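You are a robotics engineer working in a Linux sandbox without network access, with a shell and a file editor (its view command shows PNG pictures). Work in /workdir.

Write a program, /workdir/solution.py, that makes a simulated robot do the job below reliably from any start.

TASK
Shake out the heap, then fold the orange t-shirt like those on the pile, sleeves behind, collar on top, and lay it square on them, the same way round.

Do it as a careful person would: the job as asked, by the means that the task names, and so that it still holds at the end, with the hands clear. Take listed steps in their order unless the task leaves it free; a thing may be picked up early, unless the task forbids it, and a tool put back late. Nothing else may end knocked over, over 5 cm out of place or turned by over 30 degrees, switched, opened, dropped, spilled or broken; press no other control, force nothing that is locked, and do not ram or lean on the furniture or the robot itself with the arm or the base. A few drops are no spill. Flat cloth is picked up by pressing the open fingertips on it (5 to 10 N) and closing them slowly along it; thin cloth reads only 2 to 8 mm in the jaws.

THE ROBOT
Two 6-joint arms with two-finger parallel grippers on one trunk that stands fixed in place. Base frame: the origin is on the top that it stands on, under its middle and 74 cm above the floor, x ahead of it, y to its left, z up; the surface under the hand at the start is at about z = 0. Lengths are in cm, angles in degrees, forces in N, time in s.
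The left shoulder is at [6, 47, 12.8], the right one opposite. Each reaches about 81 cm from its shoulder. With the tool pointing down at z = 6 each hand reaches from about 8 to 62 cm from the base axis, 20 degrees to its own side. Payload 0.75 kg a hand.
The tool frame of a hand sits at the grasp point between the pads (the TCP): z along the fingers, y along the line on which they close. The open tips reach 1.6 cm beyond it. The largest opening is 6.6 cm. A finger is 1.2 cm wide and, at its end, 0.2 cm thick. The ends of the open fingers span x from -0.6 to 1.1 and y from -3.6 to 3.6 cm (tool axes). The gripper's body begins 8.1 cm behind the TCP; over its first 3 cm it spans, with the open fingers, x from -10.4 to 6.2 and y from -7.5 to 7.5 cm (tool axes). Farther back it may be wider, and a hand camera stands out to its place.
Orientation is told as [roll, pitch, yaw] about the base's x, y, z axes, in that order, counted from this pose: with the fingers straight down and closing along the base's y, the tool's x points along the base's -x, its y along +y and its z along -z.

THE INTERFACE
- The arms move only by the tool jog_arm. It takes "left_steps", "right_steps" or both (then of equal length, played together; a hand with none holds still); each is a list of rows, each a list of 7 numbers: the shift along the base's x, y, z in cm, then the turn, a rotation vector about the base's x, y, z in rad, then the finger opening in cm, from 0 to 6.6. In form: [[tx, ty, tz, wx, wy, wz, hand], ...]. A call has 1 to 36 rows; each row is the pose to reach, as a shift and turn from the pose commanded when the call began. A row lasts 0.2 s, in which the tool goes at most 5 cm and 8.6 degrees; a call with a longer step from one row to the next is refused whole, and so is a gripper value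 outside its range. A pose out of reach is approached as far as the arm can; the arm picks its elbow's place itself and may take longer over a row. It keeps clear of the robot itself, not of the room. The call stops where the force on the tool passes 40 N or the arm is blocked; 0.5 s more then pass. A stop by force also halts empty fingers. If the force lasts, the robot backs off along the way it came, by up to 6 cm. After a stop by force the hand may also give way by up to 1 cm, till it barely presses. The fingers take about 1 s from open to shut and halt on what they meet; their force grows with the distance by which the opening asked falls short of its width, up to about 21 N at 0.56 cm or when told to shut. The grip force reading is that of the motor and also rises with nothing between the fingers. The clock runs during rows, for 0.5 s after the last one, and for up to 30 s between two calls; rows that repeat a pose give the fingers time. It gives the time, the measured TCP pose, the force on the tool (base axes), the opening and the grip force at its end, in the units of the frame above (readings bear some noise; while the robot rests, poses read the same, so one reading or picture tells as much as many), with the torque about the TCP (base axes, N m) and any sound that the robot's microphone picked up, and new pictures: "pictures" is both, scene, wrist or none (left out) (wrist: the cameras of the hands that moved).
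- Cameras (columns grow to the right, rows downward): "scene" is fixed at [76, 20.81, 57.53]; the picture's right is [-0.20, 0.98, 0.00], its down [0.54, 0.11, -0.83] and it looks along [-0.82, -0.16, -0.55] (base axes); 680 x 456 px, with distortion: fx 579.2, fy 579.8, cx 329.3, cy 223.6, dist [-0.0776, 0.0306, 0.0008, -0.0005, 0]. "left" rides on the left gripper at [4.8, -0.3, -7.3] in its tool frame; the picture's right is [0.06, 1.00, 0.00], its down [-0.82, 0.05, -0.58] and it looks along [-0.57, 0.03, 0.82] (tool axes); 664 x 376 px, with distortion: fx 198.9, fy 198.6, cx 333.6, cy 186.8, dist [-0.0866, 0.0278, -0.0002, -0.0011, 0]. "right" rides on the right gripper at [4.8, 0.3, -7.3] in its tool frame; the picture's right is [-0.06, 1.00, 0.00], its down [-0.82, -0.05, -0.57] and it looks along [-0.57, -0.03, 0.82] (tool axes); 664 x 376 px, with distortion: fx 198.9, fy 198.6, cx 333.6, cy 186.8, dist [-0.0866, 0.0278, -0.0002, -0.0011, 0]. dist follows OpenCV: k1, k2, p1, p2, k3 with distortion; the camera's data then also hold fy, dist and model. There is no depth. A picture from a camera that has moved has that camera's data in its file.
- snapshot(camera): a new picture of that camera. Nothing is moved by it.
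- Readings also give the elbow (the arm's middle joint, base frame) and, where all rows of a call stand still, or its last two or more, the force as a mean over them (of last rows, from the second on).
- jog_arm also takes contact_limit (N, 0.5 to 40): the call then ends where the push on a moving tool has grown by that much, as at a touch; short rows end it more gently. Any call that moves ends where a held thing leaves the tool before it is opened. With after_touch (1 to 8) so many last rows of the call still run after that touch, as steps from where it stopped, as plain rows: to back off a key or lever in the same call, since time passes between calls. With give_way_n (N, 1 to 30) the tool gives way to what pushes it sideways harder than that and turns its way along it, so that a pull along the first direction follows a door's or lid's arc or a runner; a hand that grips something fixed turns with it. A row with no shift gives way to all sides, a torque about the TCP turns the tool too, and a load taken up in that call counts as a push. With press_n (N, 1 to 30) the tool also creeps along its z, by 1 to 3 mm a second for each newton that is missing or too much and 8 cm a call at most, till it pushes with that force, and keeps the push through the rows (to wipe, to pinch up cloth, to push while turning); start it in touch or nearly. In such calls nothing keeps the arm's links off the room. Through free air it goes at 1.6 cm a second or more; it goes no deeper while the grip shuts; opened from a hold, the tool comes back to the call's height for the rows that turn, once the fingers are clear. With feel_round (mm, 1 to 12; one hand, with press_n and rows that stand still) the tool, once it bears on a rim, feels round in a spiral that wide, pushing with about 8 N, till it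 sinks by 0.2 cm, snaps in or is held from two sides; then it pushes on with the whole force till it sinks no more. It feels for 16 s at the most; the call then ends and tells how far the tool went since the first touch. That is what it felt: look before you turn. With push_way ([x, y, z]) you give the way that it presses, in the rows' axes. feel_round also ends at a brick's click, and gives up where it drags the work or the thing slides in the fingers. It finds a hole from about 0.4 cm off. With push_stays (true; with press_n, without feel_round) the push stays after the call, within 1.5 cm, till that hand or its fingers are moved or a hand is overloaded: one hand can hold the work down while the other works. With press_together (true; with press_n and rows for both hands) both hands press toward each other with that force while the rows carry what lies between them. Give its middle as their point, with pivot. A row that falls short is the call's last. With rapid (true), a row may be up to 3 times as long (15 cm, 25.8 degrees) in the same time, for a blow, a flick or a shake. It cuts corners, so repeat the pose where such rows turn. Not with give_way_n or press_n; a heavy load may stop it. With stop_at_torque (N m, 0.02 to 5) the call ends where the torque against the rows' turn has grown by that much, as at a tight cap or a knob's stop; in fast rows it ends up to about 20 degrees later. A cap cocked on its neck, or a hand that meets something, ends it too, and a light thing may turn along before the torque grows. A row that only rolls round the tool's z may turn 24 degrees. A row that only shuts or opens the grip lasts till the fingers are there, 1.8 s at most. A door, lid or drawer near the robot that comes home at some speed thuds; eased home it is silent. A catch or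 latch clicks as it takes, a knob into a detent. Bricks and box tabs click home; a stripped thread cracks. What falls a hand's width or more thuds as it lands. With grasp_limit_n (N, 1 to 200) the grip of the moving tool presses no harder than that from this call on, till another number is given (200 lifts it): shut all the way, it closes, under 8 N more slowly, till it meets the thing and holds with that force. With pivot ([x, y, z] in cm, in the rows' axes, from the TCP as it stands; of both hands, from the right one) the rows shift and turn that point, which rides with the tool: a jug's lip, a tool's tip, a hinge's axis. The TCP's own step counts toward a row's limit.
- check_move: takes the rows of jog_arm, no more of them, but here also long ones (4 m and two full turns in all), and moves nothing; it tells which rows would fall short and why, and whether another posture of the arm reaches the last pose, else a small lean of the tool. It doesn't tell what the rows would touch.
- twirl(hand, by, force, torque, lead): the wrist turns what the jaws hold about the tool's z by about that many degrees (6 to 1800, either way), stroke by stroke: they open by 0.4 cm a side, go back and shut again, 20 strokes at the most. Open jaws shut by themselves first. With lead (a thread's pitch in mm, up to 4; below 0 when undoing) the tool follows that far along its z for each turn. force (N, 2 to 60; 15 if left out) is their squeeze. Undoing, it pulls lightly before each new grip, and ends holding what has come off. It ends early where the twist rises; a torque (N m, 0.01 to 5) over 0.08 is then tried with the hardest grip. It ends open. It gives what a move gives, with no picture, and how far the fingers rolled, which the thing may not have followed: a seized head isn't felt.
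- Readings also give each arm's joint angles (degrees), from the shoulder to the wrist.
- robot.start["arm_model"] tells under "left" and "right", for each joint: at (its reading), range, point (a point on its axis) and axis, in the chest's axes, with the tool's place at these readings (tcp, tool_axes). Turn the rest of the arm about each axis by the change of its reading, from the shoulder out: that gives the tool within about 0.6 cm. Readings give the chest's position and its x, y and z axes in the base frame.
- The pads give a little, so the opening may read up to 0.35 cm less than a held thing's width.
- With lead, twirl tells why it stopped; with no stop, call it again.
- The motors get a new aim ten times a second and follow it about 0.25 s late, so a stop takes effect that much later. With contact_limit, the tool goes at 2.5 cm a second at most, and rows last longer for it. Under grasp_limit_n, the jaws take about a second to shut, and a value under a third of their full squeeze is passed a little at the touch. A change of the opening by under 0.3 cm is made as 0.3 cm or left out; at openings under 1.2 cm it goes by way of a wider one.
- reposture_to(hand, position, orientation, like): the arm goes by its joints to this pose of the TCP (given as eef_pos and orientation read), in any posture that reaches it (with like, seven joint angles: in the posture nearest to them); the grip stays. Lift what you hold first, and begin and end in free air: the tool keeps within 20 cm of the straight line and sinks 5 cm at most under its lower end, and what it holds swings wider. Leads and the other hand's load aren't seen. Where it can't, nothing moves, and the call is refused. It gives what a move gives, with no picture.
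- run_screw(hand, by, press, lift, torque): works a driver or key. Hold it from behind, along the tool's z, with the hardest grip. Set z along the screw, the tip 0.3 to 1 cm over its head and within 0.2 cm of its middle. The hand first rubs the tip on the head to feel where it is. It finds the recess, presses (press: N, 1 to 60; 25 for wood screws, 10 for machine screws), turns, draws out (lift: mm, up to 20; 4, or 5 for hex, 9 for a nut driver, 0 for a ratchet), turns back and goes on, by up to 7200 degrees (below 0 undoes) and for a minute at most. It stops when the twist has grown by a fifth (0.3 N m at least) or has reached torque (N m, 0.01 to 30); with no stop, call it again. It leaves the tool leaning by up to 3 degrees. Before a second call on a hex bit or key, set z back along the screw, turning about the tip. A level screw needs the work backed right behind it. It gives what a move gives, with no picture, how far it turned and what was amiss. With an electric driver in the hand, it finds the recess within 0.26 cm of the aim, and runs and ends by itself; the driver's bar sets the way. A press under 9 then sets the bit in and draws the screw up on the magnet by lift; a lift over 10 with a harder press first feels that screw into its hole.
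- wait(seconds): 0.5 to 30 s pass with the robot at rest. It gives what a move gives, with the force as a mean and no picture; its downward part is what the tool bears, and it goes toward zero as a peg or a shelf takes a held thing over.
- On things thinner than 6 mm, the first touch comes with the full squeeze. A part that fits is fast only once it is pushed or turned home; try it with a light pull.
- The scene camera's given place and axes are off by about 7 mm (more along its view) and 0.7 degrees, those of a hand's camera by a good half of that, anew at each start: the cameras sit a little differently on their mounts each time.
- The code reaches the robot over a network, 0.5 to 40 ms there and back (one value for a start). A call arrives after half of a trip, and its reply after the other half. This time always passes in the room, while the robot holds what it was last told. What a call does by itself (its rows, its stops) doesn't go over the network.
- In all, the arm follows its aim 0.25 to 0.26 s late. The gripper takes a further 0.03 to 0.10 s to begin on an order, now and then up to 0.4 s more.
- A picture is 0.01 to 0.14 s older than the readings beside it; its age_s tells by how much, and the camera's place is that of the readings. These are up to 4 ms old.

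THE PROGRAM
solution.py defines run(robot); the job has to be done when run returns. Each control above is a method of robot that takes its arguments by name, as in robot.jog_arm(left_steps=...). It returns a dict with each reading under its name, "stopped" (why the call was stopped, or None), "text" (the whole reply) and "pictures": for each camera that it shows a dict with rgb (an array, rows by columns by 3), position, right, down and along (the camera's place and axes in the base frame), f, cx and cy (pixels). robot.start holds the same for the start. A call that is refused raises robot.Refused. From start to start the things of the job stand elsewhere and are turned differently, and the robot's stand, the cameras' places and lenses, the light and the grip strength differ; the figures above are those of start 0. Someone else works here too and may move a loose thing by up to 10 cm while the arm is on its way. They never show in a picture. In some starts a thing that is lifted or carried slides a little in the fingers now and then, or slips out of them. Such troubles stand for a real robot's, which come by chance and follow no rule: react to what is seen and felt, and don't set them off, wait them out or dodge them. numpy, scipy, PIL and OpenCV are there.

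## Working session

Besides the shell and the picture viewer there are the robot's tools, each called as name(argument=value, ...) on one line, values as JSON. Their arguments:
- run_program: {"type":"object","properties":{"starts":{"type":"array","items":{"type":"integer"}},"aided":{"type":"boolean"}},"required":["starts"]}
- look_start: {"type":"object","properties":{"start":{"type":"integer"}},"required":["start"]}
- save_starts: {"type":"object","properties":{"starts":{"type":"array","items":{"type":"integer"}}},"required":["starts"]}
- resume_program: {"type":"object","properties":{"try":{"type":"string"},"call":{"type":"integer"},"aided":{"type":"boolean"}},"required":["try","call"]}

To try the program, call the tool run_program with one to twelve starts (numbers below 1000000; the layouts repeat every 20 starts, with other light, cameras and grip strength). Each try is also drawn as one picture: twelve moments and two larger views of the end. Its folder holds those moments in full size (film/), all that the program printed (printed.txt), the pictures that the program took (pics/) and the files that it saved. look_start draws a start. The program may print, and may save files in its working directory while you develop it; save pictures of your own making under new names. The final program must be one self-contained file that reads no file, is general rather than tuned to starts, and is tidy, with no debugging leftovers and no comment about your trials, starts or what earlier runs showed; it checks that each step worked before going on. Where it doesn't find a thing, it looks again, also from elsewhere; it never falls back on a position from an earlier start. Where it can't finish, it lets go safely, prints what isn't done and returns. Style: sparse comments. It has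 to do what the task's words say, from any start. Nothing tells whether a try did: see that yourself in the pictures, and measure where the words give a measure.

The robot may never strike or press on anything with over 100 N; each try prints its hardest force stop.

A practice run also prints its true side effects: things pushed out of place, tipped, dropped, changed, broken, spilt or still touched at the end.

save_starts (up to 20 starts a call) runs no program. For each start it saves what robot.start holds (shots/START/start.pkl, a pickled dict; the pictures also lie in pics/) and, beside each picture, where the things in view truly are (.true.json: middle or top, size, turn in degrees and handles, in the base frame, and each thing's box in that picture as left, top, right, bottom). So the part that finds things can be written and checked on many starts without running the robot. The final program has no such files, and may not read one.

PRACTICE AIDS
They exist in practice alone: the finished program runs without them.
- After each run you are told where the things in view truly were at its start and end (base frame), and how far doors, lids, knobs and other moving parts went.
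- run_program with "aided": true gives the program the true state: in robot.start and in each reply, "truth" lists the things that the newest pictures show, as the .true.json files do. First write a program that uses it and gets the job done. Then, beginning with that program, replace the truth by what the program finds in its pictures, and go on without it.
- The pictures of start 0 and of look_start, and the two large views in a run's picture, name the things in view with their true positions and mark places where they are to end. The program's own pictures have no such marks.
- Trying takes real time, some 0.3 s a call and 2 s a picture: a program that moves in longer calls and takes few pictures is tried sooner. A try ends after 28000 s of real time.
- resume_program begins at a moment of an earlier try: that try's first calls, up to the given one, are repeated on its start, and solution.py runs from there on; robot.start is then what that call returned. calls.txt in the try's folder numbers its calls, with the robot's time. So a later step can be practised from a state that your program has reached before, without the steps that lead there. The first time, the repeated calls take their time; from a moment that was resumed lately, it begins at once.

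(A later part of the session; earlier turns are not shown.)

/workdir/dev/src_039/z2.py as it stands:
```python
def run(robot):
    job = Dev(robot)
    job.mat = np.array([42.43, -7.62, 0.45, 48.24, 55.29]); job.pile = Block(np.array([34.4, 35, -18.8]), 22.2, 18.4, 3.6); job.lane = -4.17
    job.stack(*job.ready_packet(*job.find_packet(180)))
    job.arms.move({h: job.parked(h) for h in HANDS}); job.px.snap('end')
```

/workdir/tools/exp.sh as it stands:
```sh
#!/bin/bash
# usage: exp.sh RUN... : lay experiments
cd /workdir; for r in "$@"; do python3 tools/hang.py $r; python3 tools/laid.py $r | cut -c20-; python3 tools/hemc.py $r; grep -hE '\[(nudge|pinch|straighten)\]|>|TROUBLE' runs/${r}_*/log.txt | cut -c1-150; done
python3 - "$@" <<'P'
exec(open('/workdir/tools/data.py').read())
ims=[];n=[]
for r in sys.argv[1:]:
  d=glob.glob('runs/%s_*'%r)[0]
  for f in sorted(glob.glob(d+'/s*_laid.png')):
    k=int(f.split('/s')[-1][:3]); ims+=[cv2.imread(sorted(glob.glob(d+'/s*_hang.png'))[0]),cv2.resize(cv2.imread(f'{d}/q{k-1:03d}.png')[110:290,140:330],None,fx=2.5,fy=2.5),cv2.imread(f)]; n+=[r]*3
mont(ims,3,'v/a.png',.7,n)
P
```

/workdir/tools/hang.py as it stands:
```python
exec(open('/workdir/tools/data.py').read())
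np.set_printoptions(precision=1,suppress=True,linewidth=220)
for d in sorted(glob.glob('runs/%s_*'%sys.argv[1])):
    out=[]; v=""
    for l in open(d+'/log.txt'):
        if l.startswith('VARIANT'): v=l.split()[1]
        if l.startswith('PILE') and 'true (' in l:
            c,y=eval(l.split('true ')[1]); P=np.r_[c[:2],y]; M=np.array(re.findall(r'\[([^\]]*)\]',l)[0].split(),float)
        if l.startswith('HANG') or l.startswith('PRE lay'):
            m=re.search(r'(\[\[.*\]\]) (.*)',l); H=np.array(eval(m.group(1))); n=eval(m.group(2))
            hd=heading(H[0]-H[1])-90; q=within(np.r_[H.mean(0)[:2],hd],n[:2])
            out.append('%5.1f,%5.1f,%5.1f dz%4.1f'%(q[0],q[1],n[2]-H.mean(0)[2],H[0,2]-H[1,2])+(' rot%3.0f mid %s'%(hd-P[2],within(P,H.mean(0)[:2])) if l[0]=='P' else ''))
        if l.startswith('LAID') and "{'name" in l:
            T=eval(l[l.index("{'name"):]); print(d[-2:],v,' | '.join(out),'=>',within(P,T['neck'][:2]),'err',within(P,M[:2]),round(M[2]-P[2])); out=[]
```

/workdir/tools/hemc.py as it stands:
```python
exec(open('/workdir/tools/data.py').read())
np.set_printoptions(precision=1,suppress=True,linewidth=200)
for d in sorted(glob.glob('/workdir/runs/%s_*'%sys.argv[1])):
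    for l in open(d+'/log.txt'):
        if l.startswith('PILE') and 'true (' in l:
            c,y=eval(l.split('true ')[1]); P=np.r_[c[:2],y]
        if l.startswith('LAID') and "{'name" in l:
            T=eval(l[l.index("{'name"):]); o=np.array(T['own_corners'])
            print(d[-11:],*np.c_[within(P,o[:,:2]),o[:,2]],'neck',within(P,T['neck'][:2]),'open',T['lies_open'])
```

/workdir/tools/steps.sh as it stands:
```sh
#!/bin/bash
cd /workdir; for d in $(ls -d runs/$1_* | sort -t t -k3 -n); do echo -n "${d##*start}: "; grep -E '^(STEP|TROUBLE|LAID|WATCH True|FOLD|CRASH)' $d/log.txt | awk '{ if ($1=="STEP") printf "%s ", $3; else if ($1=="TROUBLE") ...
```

View /workdir/v/a.png

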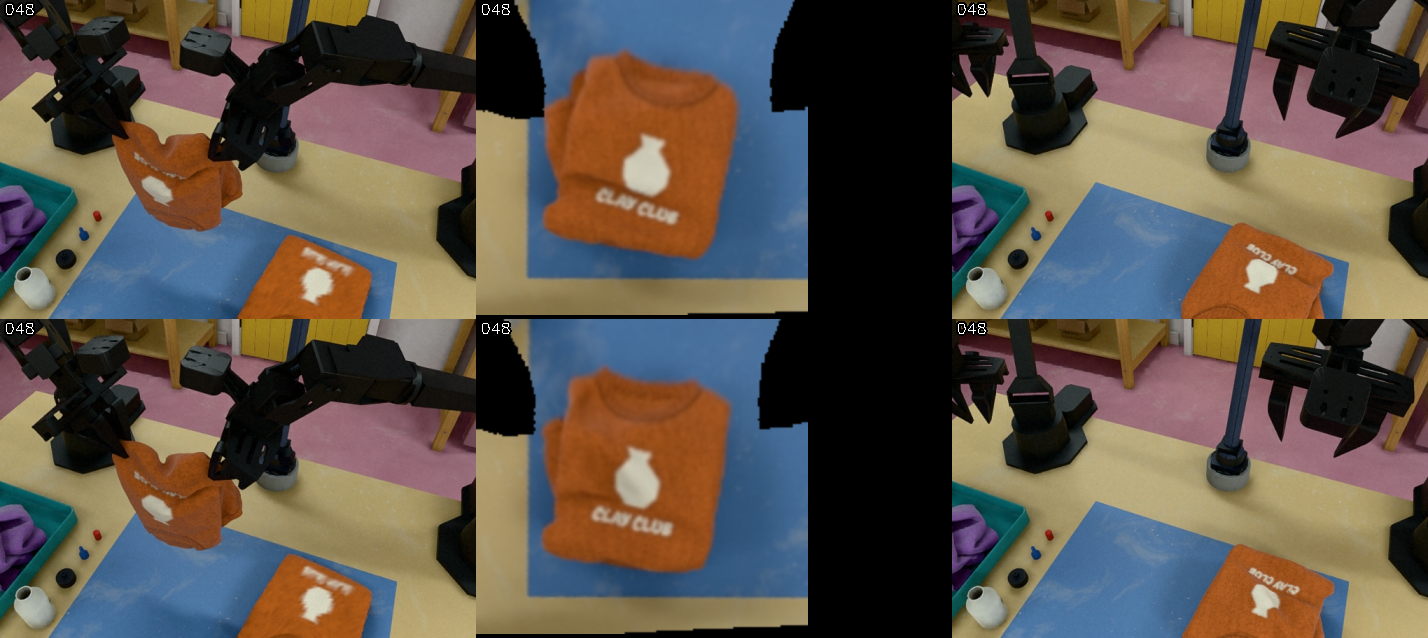

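```bash
cd /workdir; tools/steps.sh 038; ls tools; head -30 tools/seq.py
```

```text
40: tip far far sleeves hem ffff LAID 
41: tip far hem ffff LAID <Trouble('does not lie square on the pile')> tip <Trouble('could not be spread out flat')> 
42: <Trouble('is not in view')> <Trouble('is not in view')> <Trouble('is not in view')> 
43: tip far sleeves  WATCH hem ffff LAID 
44: tip far sleeves hem ffff LAID 
45: tip far far far sleeves  WATCH hem hem ffff LAID 
46: tip far hem ffff LAID 
47: tip far sleeves  WATCH hem ffff LAID 
48: tip far hem ffff LAID 
49: tip far far far far hem fffff<Trouble('is not folded neatly')> 
50: tip far far sleeves  WATCH hem fffff LAID 
51: tip far sleeves sleeves hem ffff LAID 
after.py
build.sh
cal1.py
col.py
col2.py
data.py
ends.py
exp.sh
fake.py
fit1.py
folds.py
grid.py
gripw.py
hang.py
hemc.py
kin.py
kin2.py
laid.py
last.sh
layinfo.py
mont.py
orth.py
pics.py
pinches.py
prelift.py
seq.py
sides.py
steps.sh
three.py
# usage: seq.py RUNGLOB [scale] ; env K=starts, A/B = first/last survey, COLS
import sys,glob,pickle,os
sys.path[:0]=['tools']
from mont import mont
for f in 'a_head b_arms c_eyes d_shape'.split(): exec(open(f'src/{f}.py').read())
E=os.environ.get; rows=[]
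for d in sorted(glob.glob('runs/'+sys.argv[1]),key=lambda s:(s.split('_start')[0],int(s.split('start')[1]))):
    k=d.split('start')[1]
    if E('K') and k not in E('K').split(','): continue
    r=[]
    for f in sorted(glob.glob(d+'/o[0-9]*.pkl'))[int(E('A',0)):int(E('B',99))]:
        D=pickle.load(open(f,'rb')); im=cv2.imread(f[:-3]+'png')
        c=lambda p: tuple(int(v) for v in np.round(to_cells(np.array(p[:2],float))))
        if D['score']>.5: cv2.polylines(im,[np.round(to_cells(place(D['pose'],PATTERN))).astype(np.int32)],True,(0,255,0))
        if D.get('truth') and not E('NT'):
            for i,p in enumerate(D['truth']['own_corners']+[D['truth']['neck']]): cv2.putText(im,'HHSSN'[i],tuple(np.array(c(p))+[-4,4]),0,.45,(0,0,0),2)
        for m in D['marks']:
            if m[0]=='line': cv2.arrowedLine(im,c(m[1]),c(m[2]),(0,255,255),1)
            else: cv2.line(im,c(m[1]-2.2*m[2]),c(m[1]+2.2*m[2]),(255,255,255) if m[0]=='left' else (255,255,0),2)
        y0=c([0,D['lane']])[0]
        r.append((im[25:335,y0-150:y0+150],f"{k} {os.path.basename(f)[1:4]} {D['score']:.2f} {area(D['mask']):.0f}"))
    rows.append(r)
n=max(len(r) for r in rows)
if E('COLS'): a=sum(rows,[]); n=int(E('COLS'))
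else: a=sum([r+[(np.zeros((10,10,3),np.uint8),'')]*(n-len(r)) for r in rows],[])
mont([x[0] for x in a],n,'v/a.png',float(sys.argv[2]) if len(sys.argv)>2 else .7,[x[1] for x in a])
```

```bash
cd /workdir && wc -l src/*.py && cat src/g_fold.py
```

```text
   75 src/a_head.py
  179 src/b_arms.py
  287 src/c_eyes.py
   93 src/d_shape.py
  291 src/e_job.py
   96 src/f_steps.py
  195 src/g_fold.py
  105 src/y_dev.py
   23 src/z1.py
   26 src/z2.py
    9 src/z3.py
 1379 total
# ---------------------------------------------------------------- folding and stacking

class Folder(Opener):
    """Folds the face-down shirt into a packet of the pile's size. Poses are headed toward the collar."""

    def fold_edge(self, mask, pose, side, along, crease, inset, height=4.0, onward=0.0):
        """Takes the shirt's edge at one place over a crease that lies this far from its middle line."""
        edge = extent(mask, pose, 1, along)[(side + 1) // 2]
        hand = 'left' if side * unit(pose[2])[0] > 0 else 'right'
        spots = place(pose, [along, edge - side * inset] + np.array([[0, 0], [0.5, -1.2 * side], [2.5, -1.4 * side]]))
        held = self.pinch([{hand: self.stance(hand, spot, pose[2], period=180)} for spot in spots], opening=4)
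        along, across = within(pose, held[hand])
        self.carry_over({hand: at(place(pose, [along + onward, 2 * side * crease - across]), height)}, 3.2)

    def next_fold(self, mask, pose):
        """What to fold in next: the hem's corners, the sleeves, then whatever still sticks out."""
        half = self.pile.width / 2
        along, across = within(pose, points(mask)).T
        for side in (1, -1):
            if (side * across[np.abs(along + 16) < 0.6] > half + 3.5).any():
                return side, -16, half + 0.2, 1.0
        for side in (1, -1):
            if (side * across[np.abs(along - 8) < 0.6] > half + 4.5).any():
                cuff = sleeve(mask, pose, side)
                return side, cuff.mean() - 1.5 if len(cuff) > 150 else 8, half + 1.0, 1.5, 4.6, 1.5
        far = np.abs(across).argmax()
        side = int(np.sign(across[far]))
        if side * across[far] > half + 2.4:
            near = (side * (across[far] - across) < 1) & (np.abs(along - along[far]) < 8)
            return side, np.median(along[near]), half, 1.0

    def fold_sides(self, mask, pose):
        for _ in range(11):
            fold = self.next_fold(mask, pose)
            if not fold:
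                return mask
            with suppress(Slip):
                self.fold_edge(mask, pose, *fold)
            mask = self.survey(1.0).mask
        raise Trouble('the sides do not stay folded')

    def take_end(self, pose, spots, opening=4, height=0.6):
        """Pinches the end that lies away from the collar with both hands, farther in if need be."""
        choices = [self.facing(*place(pose, np.add(spots, [deeper, 0]))) for deeper in (0, 0.8, 1.6, 2.4)]
        return self.pinch([touches for touches in choices if touches], opening, height)

    def fold_in_half(self, mask, angle):
        strip = block_round(mask, angle, 0)
        if not (38 < strip.length < 47 and abs(strip.width - self.pile.width - 0.7) < 3.2):
            raise Trouble('the sides are not folded neatly')
        crease = strip.length / 2 - self.pile.length - 2.2
        edges = extent(mask, strip.pose, 1, 4 - strip.length / 2)
        across = edges.mean() + np.array([-1, 1]) * max(np.ptp(edges) / 2 - 2, 6.6)
        goals = {}
        for h, spot in self.take_end(strip.pose, [[extent(mask, strip.pose, 0, b)[0] + 1.6, b] for b in across]).items():
            along, b = within(strip.pose, spot)
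            goals[h] = at(place(strip.pose, [2 * crease - along, b - edges.mean()]), 4.8)
        self.carry_over(goals, 7)
        return self.find_packet(angle)

    def find_packet(self, angle):
        mask = self.survey(1.5).mask
        packet = block_round(mask, angle, 3.0)
        if max(abs(np.subtract(packet[1:3], self.pile[1:3]) - 1.1)) > 2.7 or fill_of(mask, packet) < 0.8:
            raise Trouble('the shirt is not folded neatly')
        return packet, mask

    def slide_packet(self, packet, goal):
        """Both hands press on the packet and move it toward a pose, by a quarter turn at most."""
        d = goal[:2] - packet.pose[:2]
        turn = np.clip(wrap(goal[2] - packet.pose[2]), -90, 90) if norm(d) < 9 else 0.0
        if abs(turn) < 25:
            d[1] += np.clip(2 * d[1], -2.3, 2.3)  # the leaves shear before they slide
        stops = []
        for share in np.linspace(0, 1, int(max(abs(turn) / 10, norm(d) / 1.5)) + 2):
            angle = turn * (share - 0.5)
            stops.append({h: Touch(packet.pose[:2] + d * share + SIDE[h] * (7 + share * abs(turn) / 150) * unit(90 + angle),
                                   tool(0.7 * angle - 90 * SIDE[h], 28), 0) for h in HANDS})
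        self.set_down(stops[0], 4, packet.height - 0.8)
        self.arms.move({h: [Way(rows=4)] + [Way(self.arms.position(h) + at(stop[h].point - stops[0][h].point, 0), stop[h].rotation)
                                            for stop in stops[1:]] for h in HANDS}, press_n=3)
        self.arms.shift({h: 10 * UP for h in HANDS})
        return self.find_packet(packet.pose[2] + turn)

    def ready_packet(self, packet, mask):
        """Brings the packet clear of the pile's way, with its crease at the far end."""
        goal = np.array([31, max(-10, self.mat[1] - 8.5), 180])
        for _ in range(7):
            d = packet.pose[:2] - goal[:2]
            if abs(d[0]) < 8 and max(-4, self.mat[1] - 11 - goal[1]) < d[1] < 2.5 and abs(wrap(packet.pose[2] - 180)) < 24:
                return packet, mask
            packet, mask = self.slide_packet(packet, goal)
        raise Trouble('the folded shirt could not be turned')

    def lay_on_pile(self, packet, mask):
        """Lifts the packet by the ends of its crease and lays it on the pile with the collar's leaf up."""
        across = np.array([-1, 1]) * max(packet.width / 2 - 2.5, 6.6)
        edge = np.array([extent(mask, packet.pose, 0, b)[0] for b in across])
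        spots = np.c_[edge + V['square'] * (edge.mean() - edge) + V['inset'], across]
        middle = np.mean(list(self.take_end(packet.pose, spots, V['opening'], packet.height - 1).values()), 0)
        half, top = self.span() / 2 + 0.3, self.pile.height + 0.5
        hang = top + packet.length - 1.3
        self.abreast(half, [(-1, 9, 30), (-7, 19, 32), (-10, hang + 5, 35)],
                     np.r_[middle, wrap(packet.pose[2], 180)], step=3.5)
        self.check_grip(HANDS)
        line, end = np.r_[place(self.pile.pose, [0, -0.4]), self.pile.pose[2]], V['end'] - packet.length / 2
        self.abreast(half, [(15, hang + 4.5, 40)] * 3, line, step=3)
        # A call for each stop: every call makes up for what the hands have fallen behind.
        for stop in ((15, hang + 2.5, 40), (14.5, hang + 0.5, 40), (13, hang - 3.5, 40), (end + 14, top + 13, 35),
                     (end + 5, top + 6.5, 30), (end + 1, top + 3.8, 30), (end, top + 2.8, 30)):
            self.check_grip(HANDS)
            self.abreast(half, [stop], line, step=2.5)
        self.let_go({h: place(np.array([0, 0, line[2]]), [-3, SIDE[h]]) for h in HANDS})

    def misfit(self, model):
        """How far the shirt stands out over the pile, how far its collar is off, and how the stack looks."""
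        self.arms.move({h: self.parked(h)[:1 if h == 'left' else 2] for h in HANDS})
        views, height = self.look_at(self.pile.pose[:2]), self.pile.height + 2
        seen, mark = pile_in(views, height, self.pile.pose[2]), print_on(views, self.pile._replace(height=height))
        if seen and len(mark) > 0.5 * len(model):
            foot = filled(rectangle(*self.pile[:3]))
            q = within(self.pile.pose, outline(max(from_above(views, height)[0], key=lambda thing: area(thing & foot))))
            return (np.abs(q) - np.array(self.pile[1:3]) / 2).max(), collar_offset(mark, model, self.pile.length), seen
        raise Trouble('the shirt lies untidily on the pile')

    def take_off_pile(self):
        spots = place(self.pile.pose, [[-6, -3], [-2, 0], [4, 3]])
        self.shake_out('left', [self.stance('left', spot, -90, period=180, strict=0.3) for spot in spots], self.pile.height + 1.5)

    def stack(self, packet, mask):
        """Slides the pile to where both hands reach it and lays the packet on it."""
        self.arms.move({'right': self.parked('right')})
        model = print_on(self.find_pile(), self.pile)
        angle = np.clip(self.pile.pose[2], -15, -7)
        room = rectangle(np.array([0, 0, angle]), *self.pile[1:3])[:, 1].max() + 3.2
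        self.slide_pile(np.array([29.5 - 0.17 * angle, GY[mask].max() + room, angle]), 1)
        self.lay_on_pile(packet, mask)
        overhang, collar, seen = self.misfit(model)
        if overhang > 2.8 or norm(collar) > V['collar']:
            raise Trouble('the shirt does not lie square on the pile')
        self.adopt(seen)

    def adopt(self, stack):
        """From here on the pile is known by the look of the shirt on top of it."""
        if self.home is not None:
            self.home = np.r_[place(self.home, within(self.pile.pose, stack.pose[:2])), self.home[2]]
        self.pile = stack

    def fold(self):
        try:
            mask, pose = self.open_out()
        except Lost:
            self.take_off_pile()
            mask, pose = self.open_out()
        strip = self.fold_sides(mask, pose)
        self.stack(*self.ready_packet(*self.fold_in_half(strip, pose[2])))

    def put_pile_back(self):
        """Slides the pile home, with a gap left to the foot of the left arm."""
        def gap(pose):
            return norm(resample(rectangle(pose, *self.pile[1:3]), 0.5) - foot).min()

        def at_home(pose):
            return norm(pose[:2] - self.home[:2]) < 3.3 and abs(wrap(pose[2] - self.home[2])) < 17 and gap(pose) > 11

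        foot = SHOULDER['left'][:2]
        if self.home is not None:
            aside = np.clip(12.5 - gap(self.home), 0, 2.2) * unit(heading(self.home[:2] - foot))
            self.find_pile()
            self.slide_pile(self.home + [*aside, 0], -1, at_home)
        self.arms.move({h: self.parked(h) for h in HANDS})

    def attempt(self, step, tries):
        """Tries a step till it works; gives what went wrong last if it never does."""
        for _ in range(tries):
            try:
                return step()
            except Trouble as trouble:
                problem = trouble
                self.put_down()
            if self.arms.reading['t'] > LAST_START and step == self.fold:
                break
        return problem

    def work(self):
        problem = self.attempt(self.find_places, 3) or self.attempt(self.fold, 20)
        if problem:
            print(f'Not done: the shirt is not folded and laid square on the pile ({problem}).')
        problem = self.attempt(self.put_pile_back, 3)
        if problem:
            print(f'Not done: the pile is not back in its place ({problem}).')


def run(robot):
    Folder(robot).work()
```

```bash
cd /workdir && cat src/z2.py src/z1.py src/y_dev.py; cat tools/build.sh
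```

```text
V = dict(square=1, inset=0.7, opening=3.2, end=2.2, collar=3.3)
def restore(job, run, survey, pile):
    d = '/workdir/runs/' + run; D = pickle.load(open(f'{d}/{survey}.pkl', 'rb'))
    l = [l for l in open(d + '/log.txt') if l.startswith('PLACES')][0]
    g = [np.array(x.split(), float) for x in re.findall(r'\[([^\]]*)\]', l)[:3]]
    job.mat, job.lane = D['mat'], D['lane']; job.arms.arm['left'].offsets, job.arms.arm['right'].offsets = g[1:3]
    job.pile = Block(*D['pile'])._replace(pose=np.array(pile, float))
    return D
def nudge(job, hand, along, across, by, push=2, opening=0):
    pose = job.pile.pose; spot = place(pose, [along, across])
    t = job.stance(hand, spot, pose[2] - 90 * SIDE[hand], period=360)
    job.set_down({hand: t}, opening, job.pile.height + 2.5)
    p = job.arms.position(hand)
    job.arms.move({hand: [Way(rows=6), Way(p + at(by * unit(pose[2] + 90), 0), rows=5), Way(rows=2)]}, press_n=push)
    job.arms.shift({hand: 10 * UP})
def run(robot):
    V.update(eval(open('/tmp/v.txt').read()))
    job = Dev(robot); D = restore(job, '042_start60', 'o115', [32.3, 15.7, -8.0])
    model = print_on(job.find_pile(), job.pile)
    job.lay_on_pile(block_round(D['mask'], 180, 3.0), D['mask'])
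    over, collar, seen = job.misfit(model)
    for i in range(2):
        off = collar[1]; s = -np.sign(off)
        if abs(off) < 1.2: break
        nudge(job, 'left', V['pa'], 0.75 * off + s * V['pb'], s * (np.clip(0.7 * abs(off), 0, 3.5) + 1.0))
        over, collar, seen = job.misfit(model)
LAST_START = 560
VARIANTS = [dict(opening=4, inset=1.3, short=0, collar=3.3), dict(opening=3.2, inset=0.7, short=0.5, collar=3.3)]
def variant():
    import fcntl
    try:
        with open('/tmp/variant_counter', 'a+') as f:
            fcntl.flock(f, fcntl.LOCK_EX); f.seek(0); n = len(f.read()); f.write('x')
    except Exception: n = int(time.time() * 1000)
    return n
V = {}
def inspect(job):
    try:
        views = job.look_at(job.pile.pose[:2]); cv2.imwrite('e_top.png', mosaic(views, 6.0)); cv2.imwrite('e_raw.png', views[0].rgb[..., ::-1])
        views = job.look({'left': at(place(job.pile.pose, [-4, -17]), 14)}, -70, 25); cv2.imwrite('e_side.png', views[0].rgb[..., ::-1])
        job.arms.move({'left': [Way(at(job.arms.position('left'), 24))]})
    except Exception as e: log('INSPECT', repr(e))
def run(robot):
    k = variant(); k = k if k else int(abs(robot.start['left_eef_pos'][0]) * 100); V.update(VARIANTS[k % len(VARIANTS)]); log('VARIANT', k % len(VARIANTS), k, os.getcwd())
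    job = Dev(robot)
    try: job.work()
    except Exception:
        import traceback; log('CRASH', traceback.format_exc()); print('CRASH')
    inspect(job); job.px.snap('end'); log('END', job.px.shirt())
# ================================================================ development only
import time, pickle, os
_log = open('log.txt', 'a')
def log(*a): print(*a, file=_log, flush=True)
np.set_printoptions(precision=1, suppress=True)

class Proxy:
    def __init__(s, robot):
        s.r, s.start, s.Refused, s.calls, s.t0, s.tr = robot, robot.start, robot.Refused, 0, time.time(), {}
        s.note(robot.start)
    def note(s, res):
        for t in res.get('truth') or []:
            s.tr[t['name'] + (str(round(t['centre'][2])) if 'folded' in t['name'] else '')] = t
    def jog_arm(s, **kw):
        import sys
        f = sys._getframe(2)
        while f.f_code.co_name in ('move', 'shift', 'abreast', 'play', 'take_end'): f = f.f_back
        s.calls += 1
        try: res = s.r.jog_arm(**kw)
        except s.Refused as e: log('REFUSED', f.f_code.co_name, e); raise
        s.note(res)
        hs = [h for h in HANDS if h + '_steps' in kw]
        log('#%d [%s] t=%.1f r=%.0f n=%d' % (s.calls, f.f_code.co_name, res['t'], time.time() - s.t0, len(kw[hs[0] + '_steps'])), ' | '.join('%s %s %s F%s w%s' % (h[0], np.array(res[h + '_eef_pos']), np.round(res[h + '_orientation']).astype(int), np.round(res[h + '_ft_force']).astype(int), res[h + '_gripper_width']) for h in hs))
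        for l in res['text'].split('\n'):
            if not l.startswith(('t:', 'left_', 'right_', 'chest', 'left joints allow', 'right joints allow', 'stops so far')): log('      >', l)
        return res
    def reposture_to(s, **kw):
        s.calls += 1; log('REPOSTURE', kw); return s.r.reposture_to(**kw)
    def snapshot(s, **kw):
        s.calls += 1; return s.r.snapshot(**kw)
    def snap(s, tag='', cam='scene'):
        res = s.r.snapshot(camera=cam); s.calls += 1; s.note(res)
        cv2.imwrite('s%03d_%s.png' % (s.calls, tag), res['pictures'][cam]['rgb'][..., ::-1])
    def shirt(s):
        return s.tr.get('orange t-shirt')

def mosaic(views, z, pile=None):
    total = np.zeros(GX.shape); acc = np.zeros(GX.shape + (3,))
    for v in views:
        im = cv2.remap(np.dstack([v.rgb, v.clear]).astype(np.float32), *v.project(np.dstack([GX, GY, np.full_like(GX, z)])), cv2.INTER_LINEAR)
        seen = im[..., 3] > .99
        if pile: seen &= ~hidden_by(v, pile, z)
        h = v.p[2] - z; steep = h * h / (h * h + (GX - v.p[0]) ** 2 + (GY - v.p[1]) ** 2)
        w = np.minimum(cv2.distanceTransform(seen.astype(np.uint8), cv2.DIST_L2, 3) / 10, 1) * steep ** 6 / h ** 2
        total += w; acc += im[..., :3] * w[..., None]
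    return np.clip(acc / np.maximum(total, 1e-15)[..., None], 0, 255).astype(np.uint8)[..., ::-1].copy()

_from_above = from_above
LAST = {}
def from_above(views, z, pile=None):
    LAST.update(views=views, z=z, pile=pile)
    return _from_above(views, z, pile)

class Dev(Folder):
    def __init__(s, robot):
        s.px = Proxy(robot); super().__init__(s.px); s.name = None
    def dump(s):
        if s.name: pickle.dump(s.data, open(s.name + '.pkl', 'wb'))
    def survey(s, z=0.6):
        sight = super().survey(z); t = s.px.shirt()
        s.name = 'o%03d' % s.px.calls
        cv2.imwrite(s.name + '.png', mosaic(LAST['views'], LAST['z'], LAST['pile']))
        pose, score = match_pattern(sight.mask) if z < .7 else (np.zeros(3), 0)
        s.data = dict(mask=sight.mask, print=sight.face_up, pose=pose, score=score, truth=t, mat=s.mat, pile=tuple(s.pile), lane=s.lane, marks=[])
        s.dump(); b = block_round(sight.mask, 0, 0)
        log('SURVEY', s.name, 'area %.0f up %d' % (area(sight.mask), sight.face_up), *(('score %.2f' % score, pose, 'flaws %.0f %.0f' % flaws(sight.mask, pose)) if z < .7 else (b.pose, np.array(b[1:3]), 'fill %.2f' % fill_of(sight.mask, b))), t and (t['lies_open'], t['top_z']))
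        return sight
    def set_down(s, touches, *a, **k):
        if s.name and touches and all(touches.values()):
            s.data['marks'] += [(h, t.point, t.rotation[:2, 1]) for h, t in touches.items()]; s.dump()
        return super().set_down(touches, *a, **k)
    def find_pile(s):
        r = super().find_pile()
        t = max([t for t in s.px.tr.values() if 'folded' in t['name']], key=lambda t: t['centre'][2], default=None)
        log('PILE', s.pile.pose, np.array(s.pile[1:]), 'true', t and (t['centre'], t['yaw'] + 90))
        cv2.imwrite('q%03d.png' % s.px.calls, mosaic(LAST['views'], LAST['z']))
        return r
    def abreast(s, half, stops, *a, **k):
        import sys
        super().abreast(half, stops, *a, **k)
        if sys._getframe(1).f_code.co_name == 'lay_on_pile' and (len(stops) == 3 or stops[0][0] == 13 or stops[0][2] == 35):
            s.px.snap('hang'); t = s.px.shirt(); log('HANG', stops[-1], [s.arms.position(h).round(2).tolist() for h in HANDS], t and t.get('neck'))
    def misfit(s, model):
        r = None
        try: r = super().misfit(model); return r
        finally:
            cv2.imwrite('q%03d.png' % s.px.calls, mosaic(LAST['views'], LAST['z']))
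            s.px.snap('laid'); log('LAID', r and (round(r[0], 1), r[1], r[2].pose), s.px.shirt())
    def print_shows(s):
        r = super().print_shows(); cv2.imwrite('w%03d.png' % s.px.calls, mosaic(LAST['views'], LAST['z'], LAST['pile'])); log('WATCH', r); return r
    def put_down(s):
        import sys
        log('TROUBLE', repr(sys.exc_info()[1])); s.px.snap('trouble'); super().put_down()
    def open_further(s, *a):
        r = super().open_further(*a); log('STEP', len(s.taken), s.taken[-1]); return r
    def find_places(s):
        super().find_places(); log('PLACES', s.mat, s.arms.arm['left'].offsets, s.arms.arm['right'].offsets, s.pile)
    def fold_edge(s, mask, pose, *a):
        log('FOLD', np.array(a, float)); return super().fold_edge(mask, pose, *a)
    def let_go(s, wipes):
        import sys
        who = sys._getframe(1).f_code.co_name
        if who == 'lay_on_pile' or (who == 'carry_over' and len(wipes) == 2):
            s.px.snap('pre_' + who); t = s.px.shirt(); log('PRE', who, [s.arms.position(h).round(2).tolist() for h in HANDS], t and t.get('neck'))
        return super().let_go(wipes)
#!/bin/bash
cd /workdir; cat src/[a-x]_*.py > solution.py; [ -n "$1" ] && cat src/y_dev.py src/$1.py >> solution.py; python3 -c "import ast;ast.parse(open('solution.py').read())"
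```

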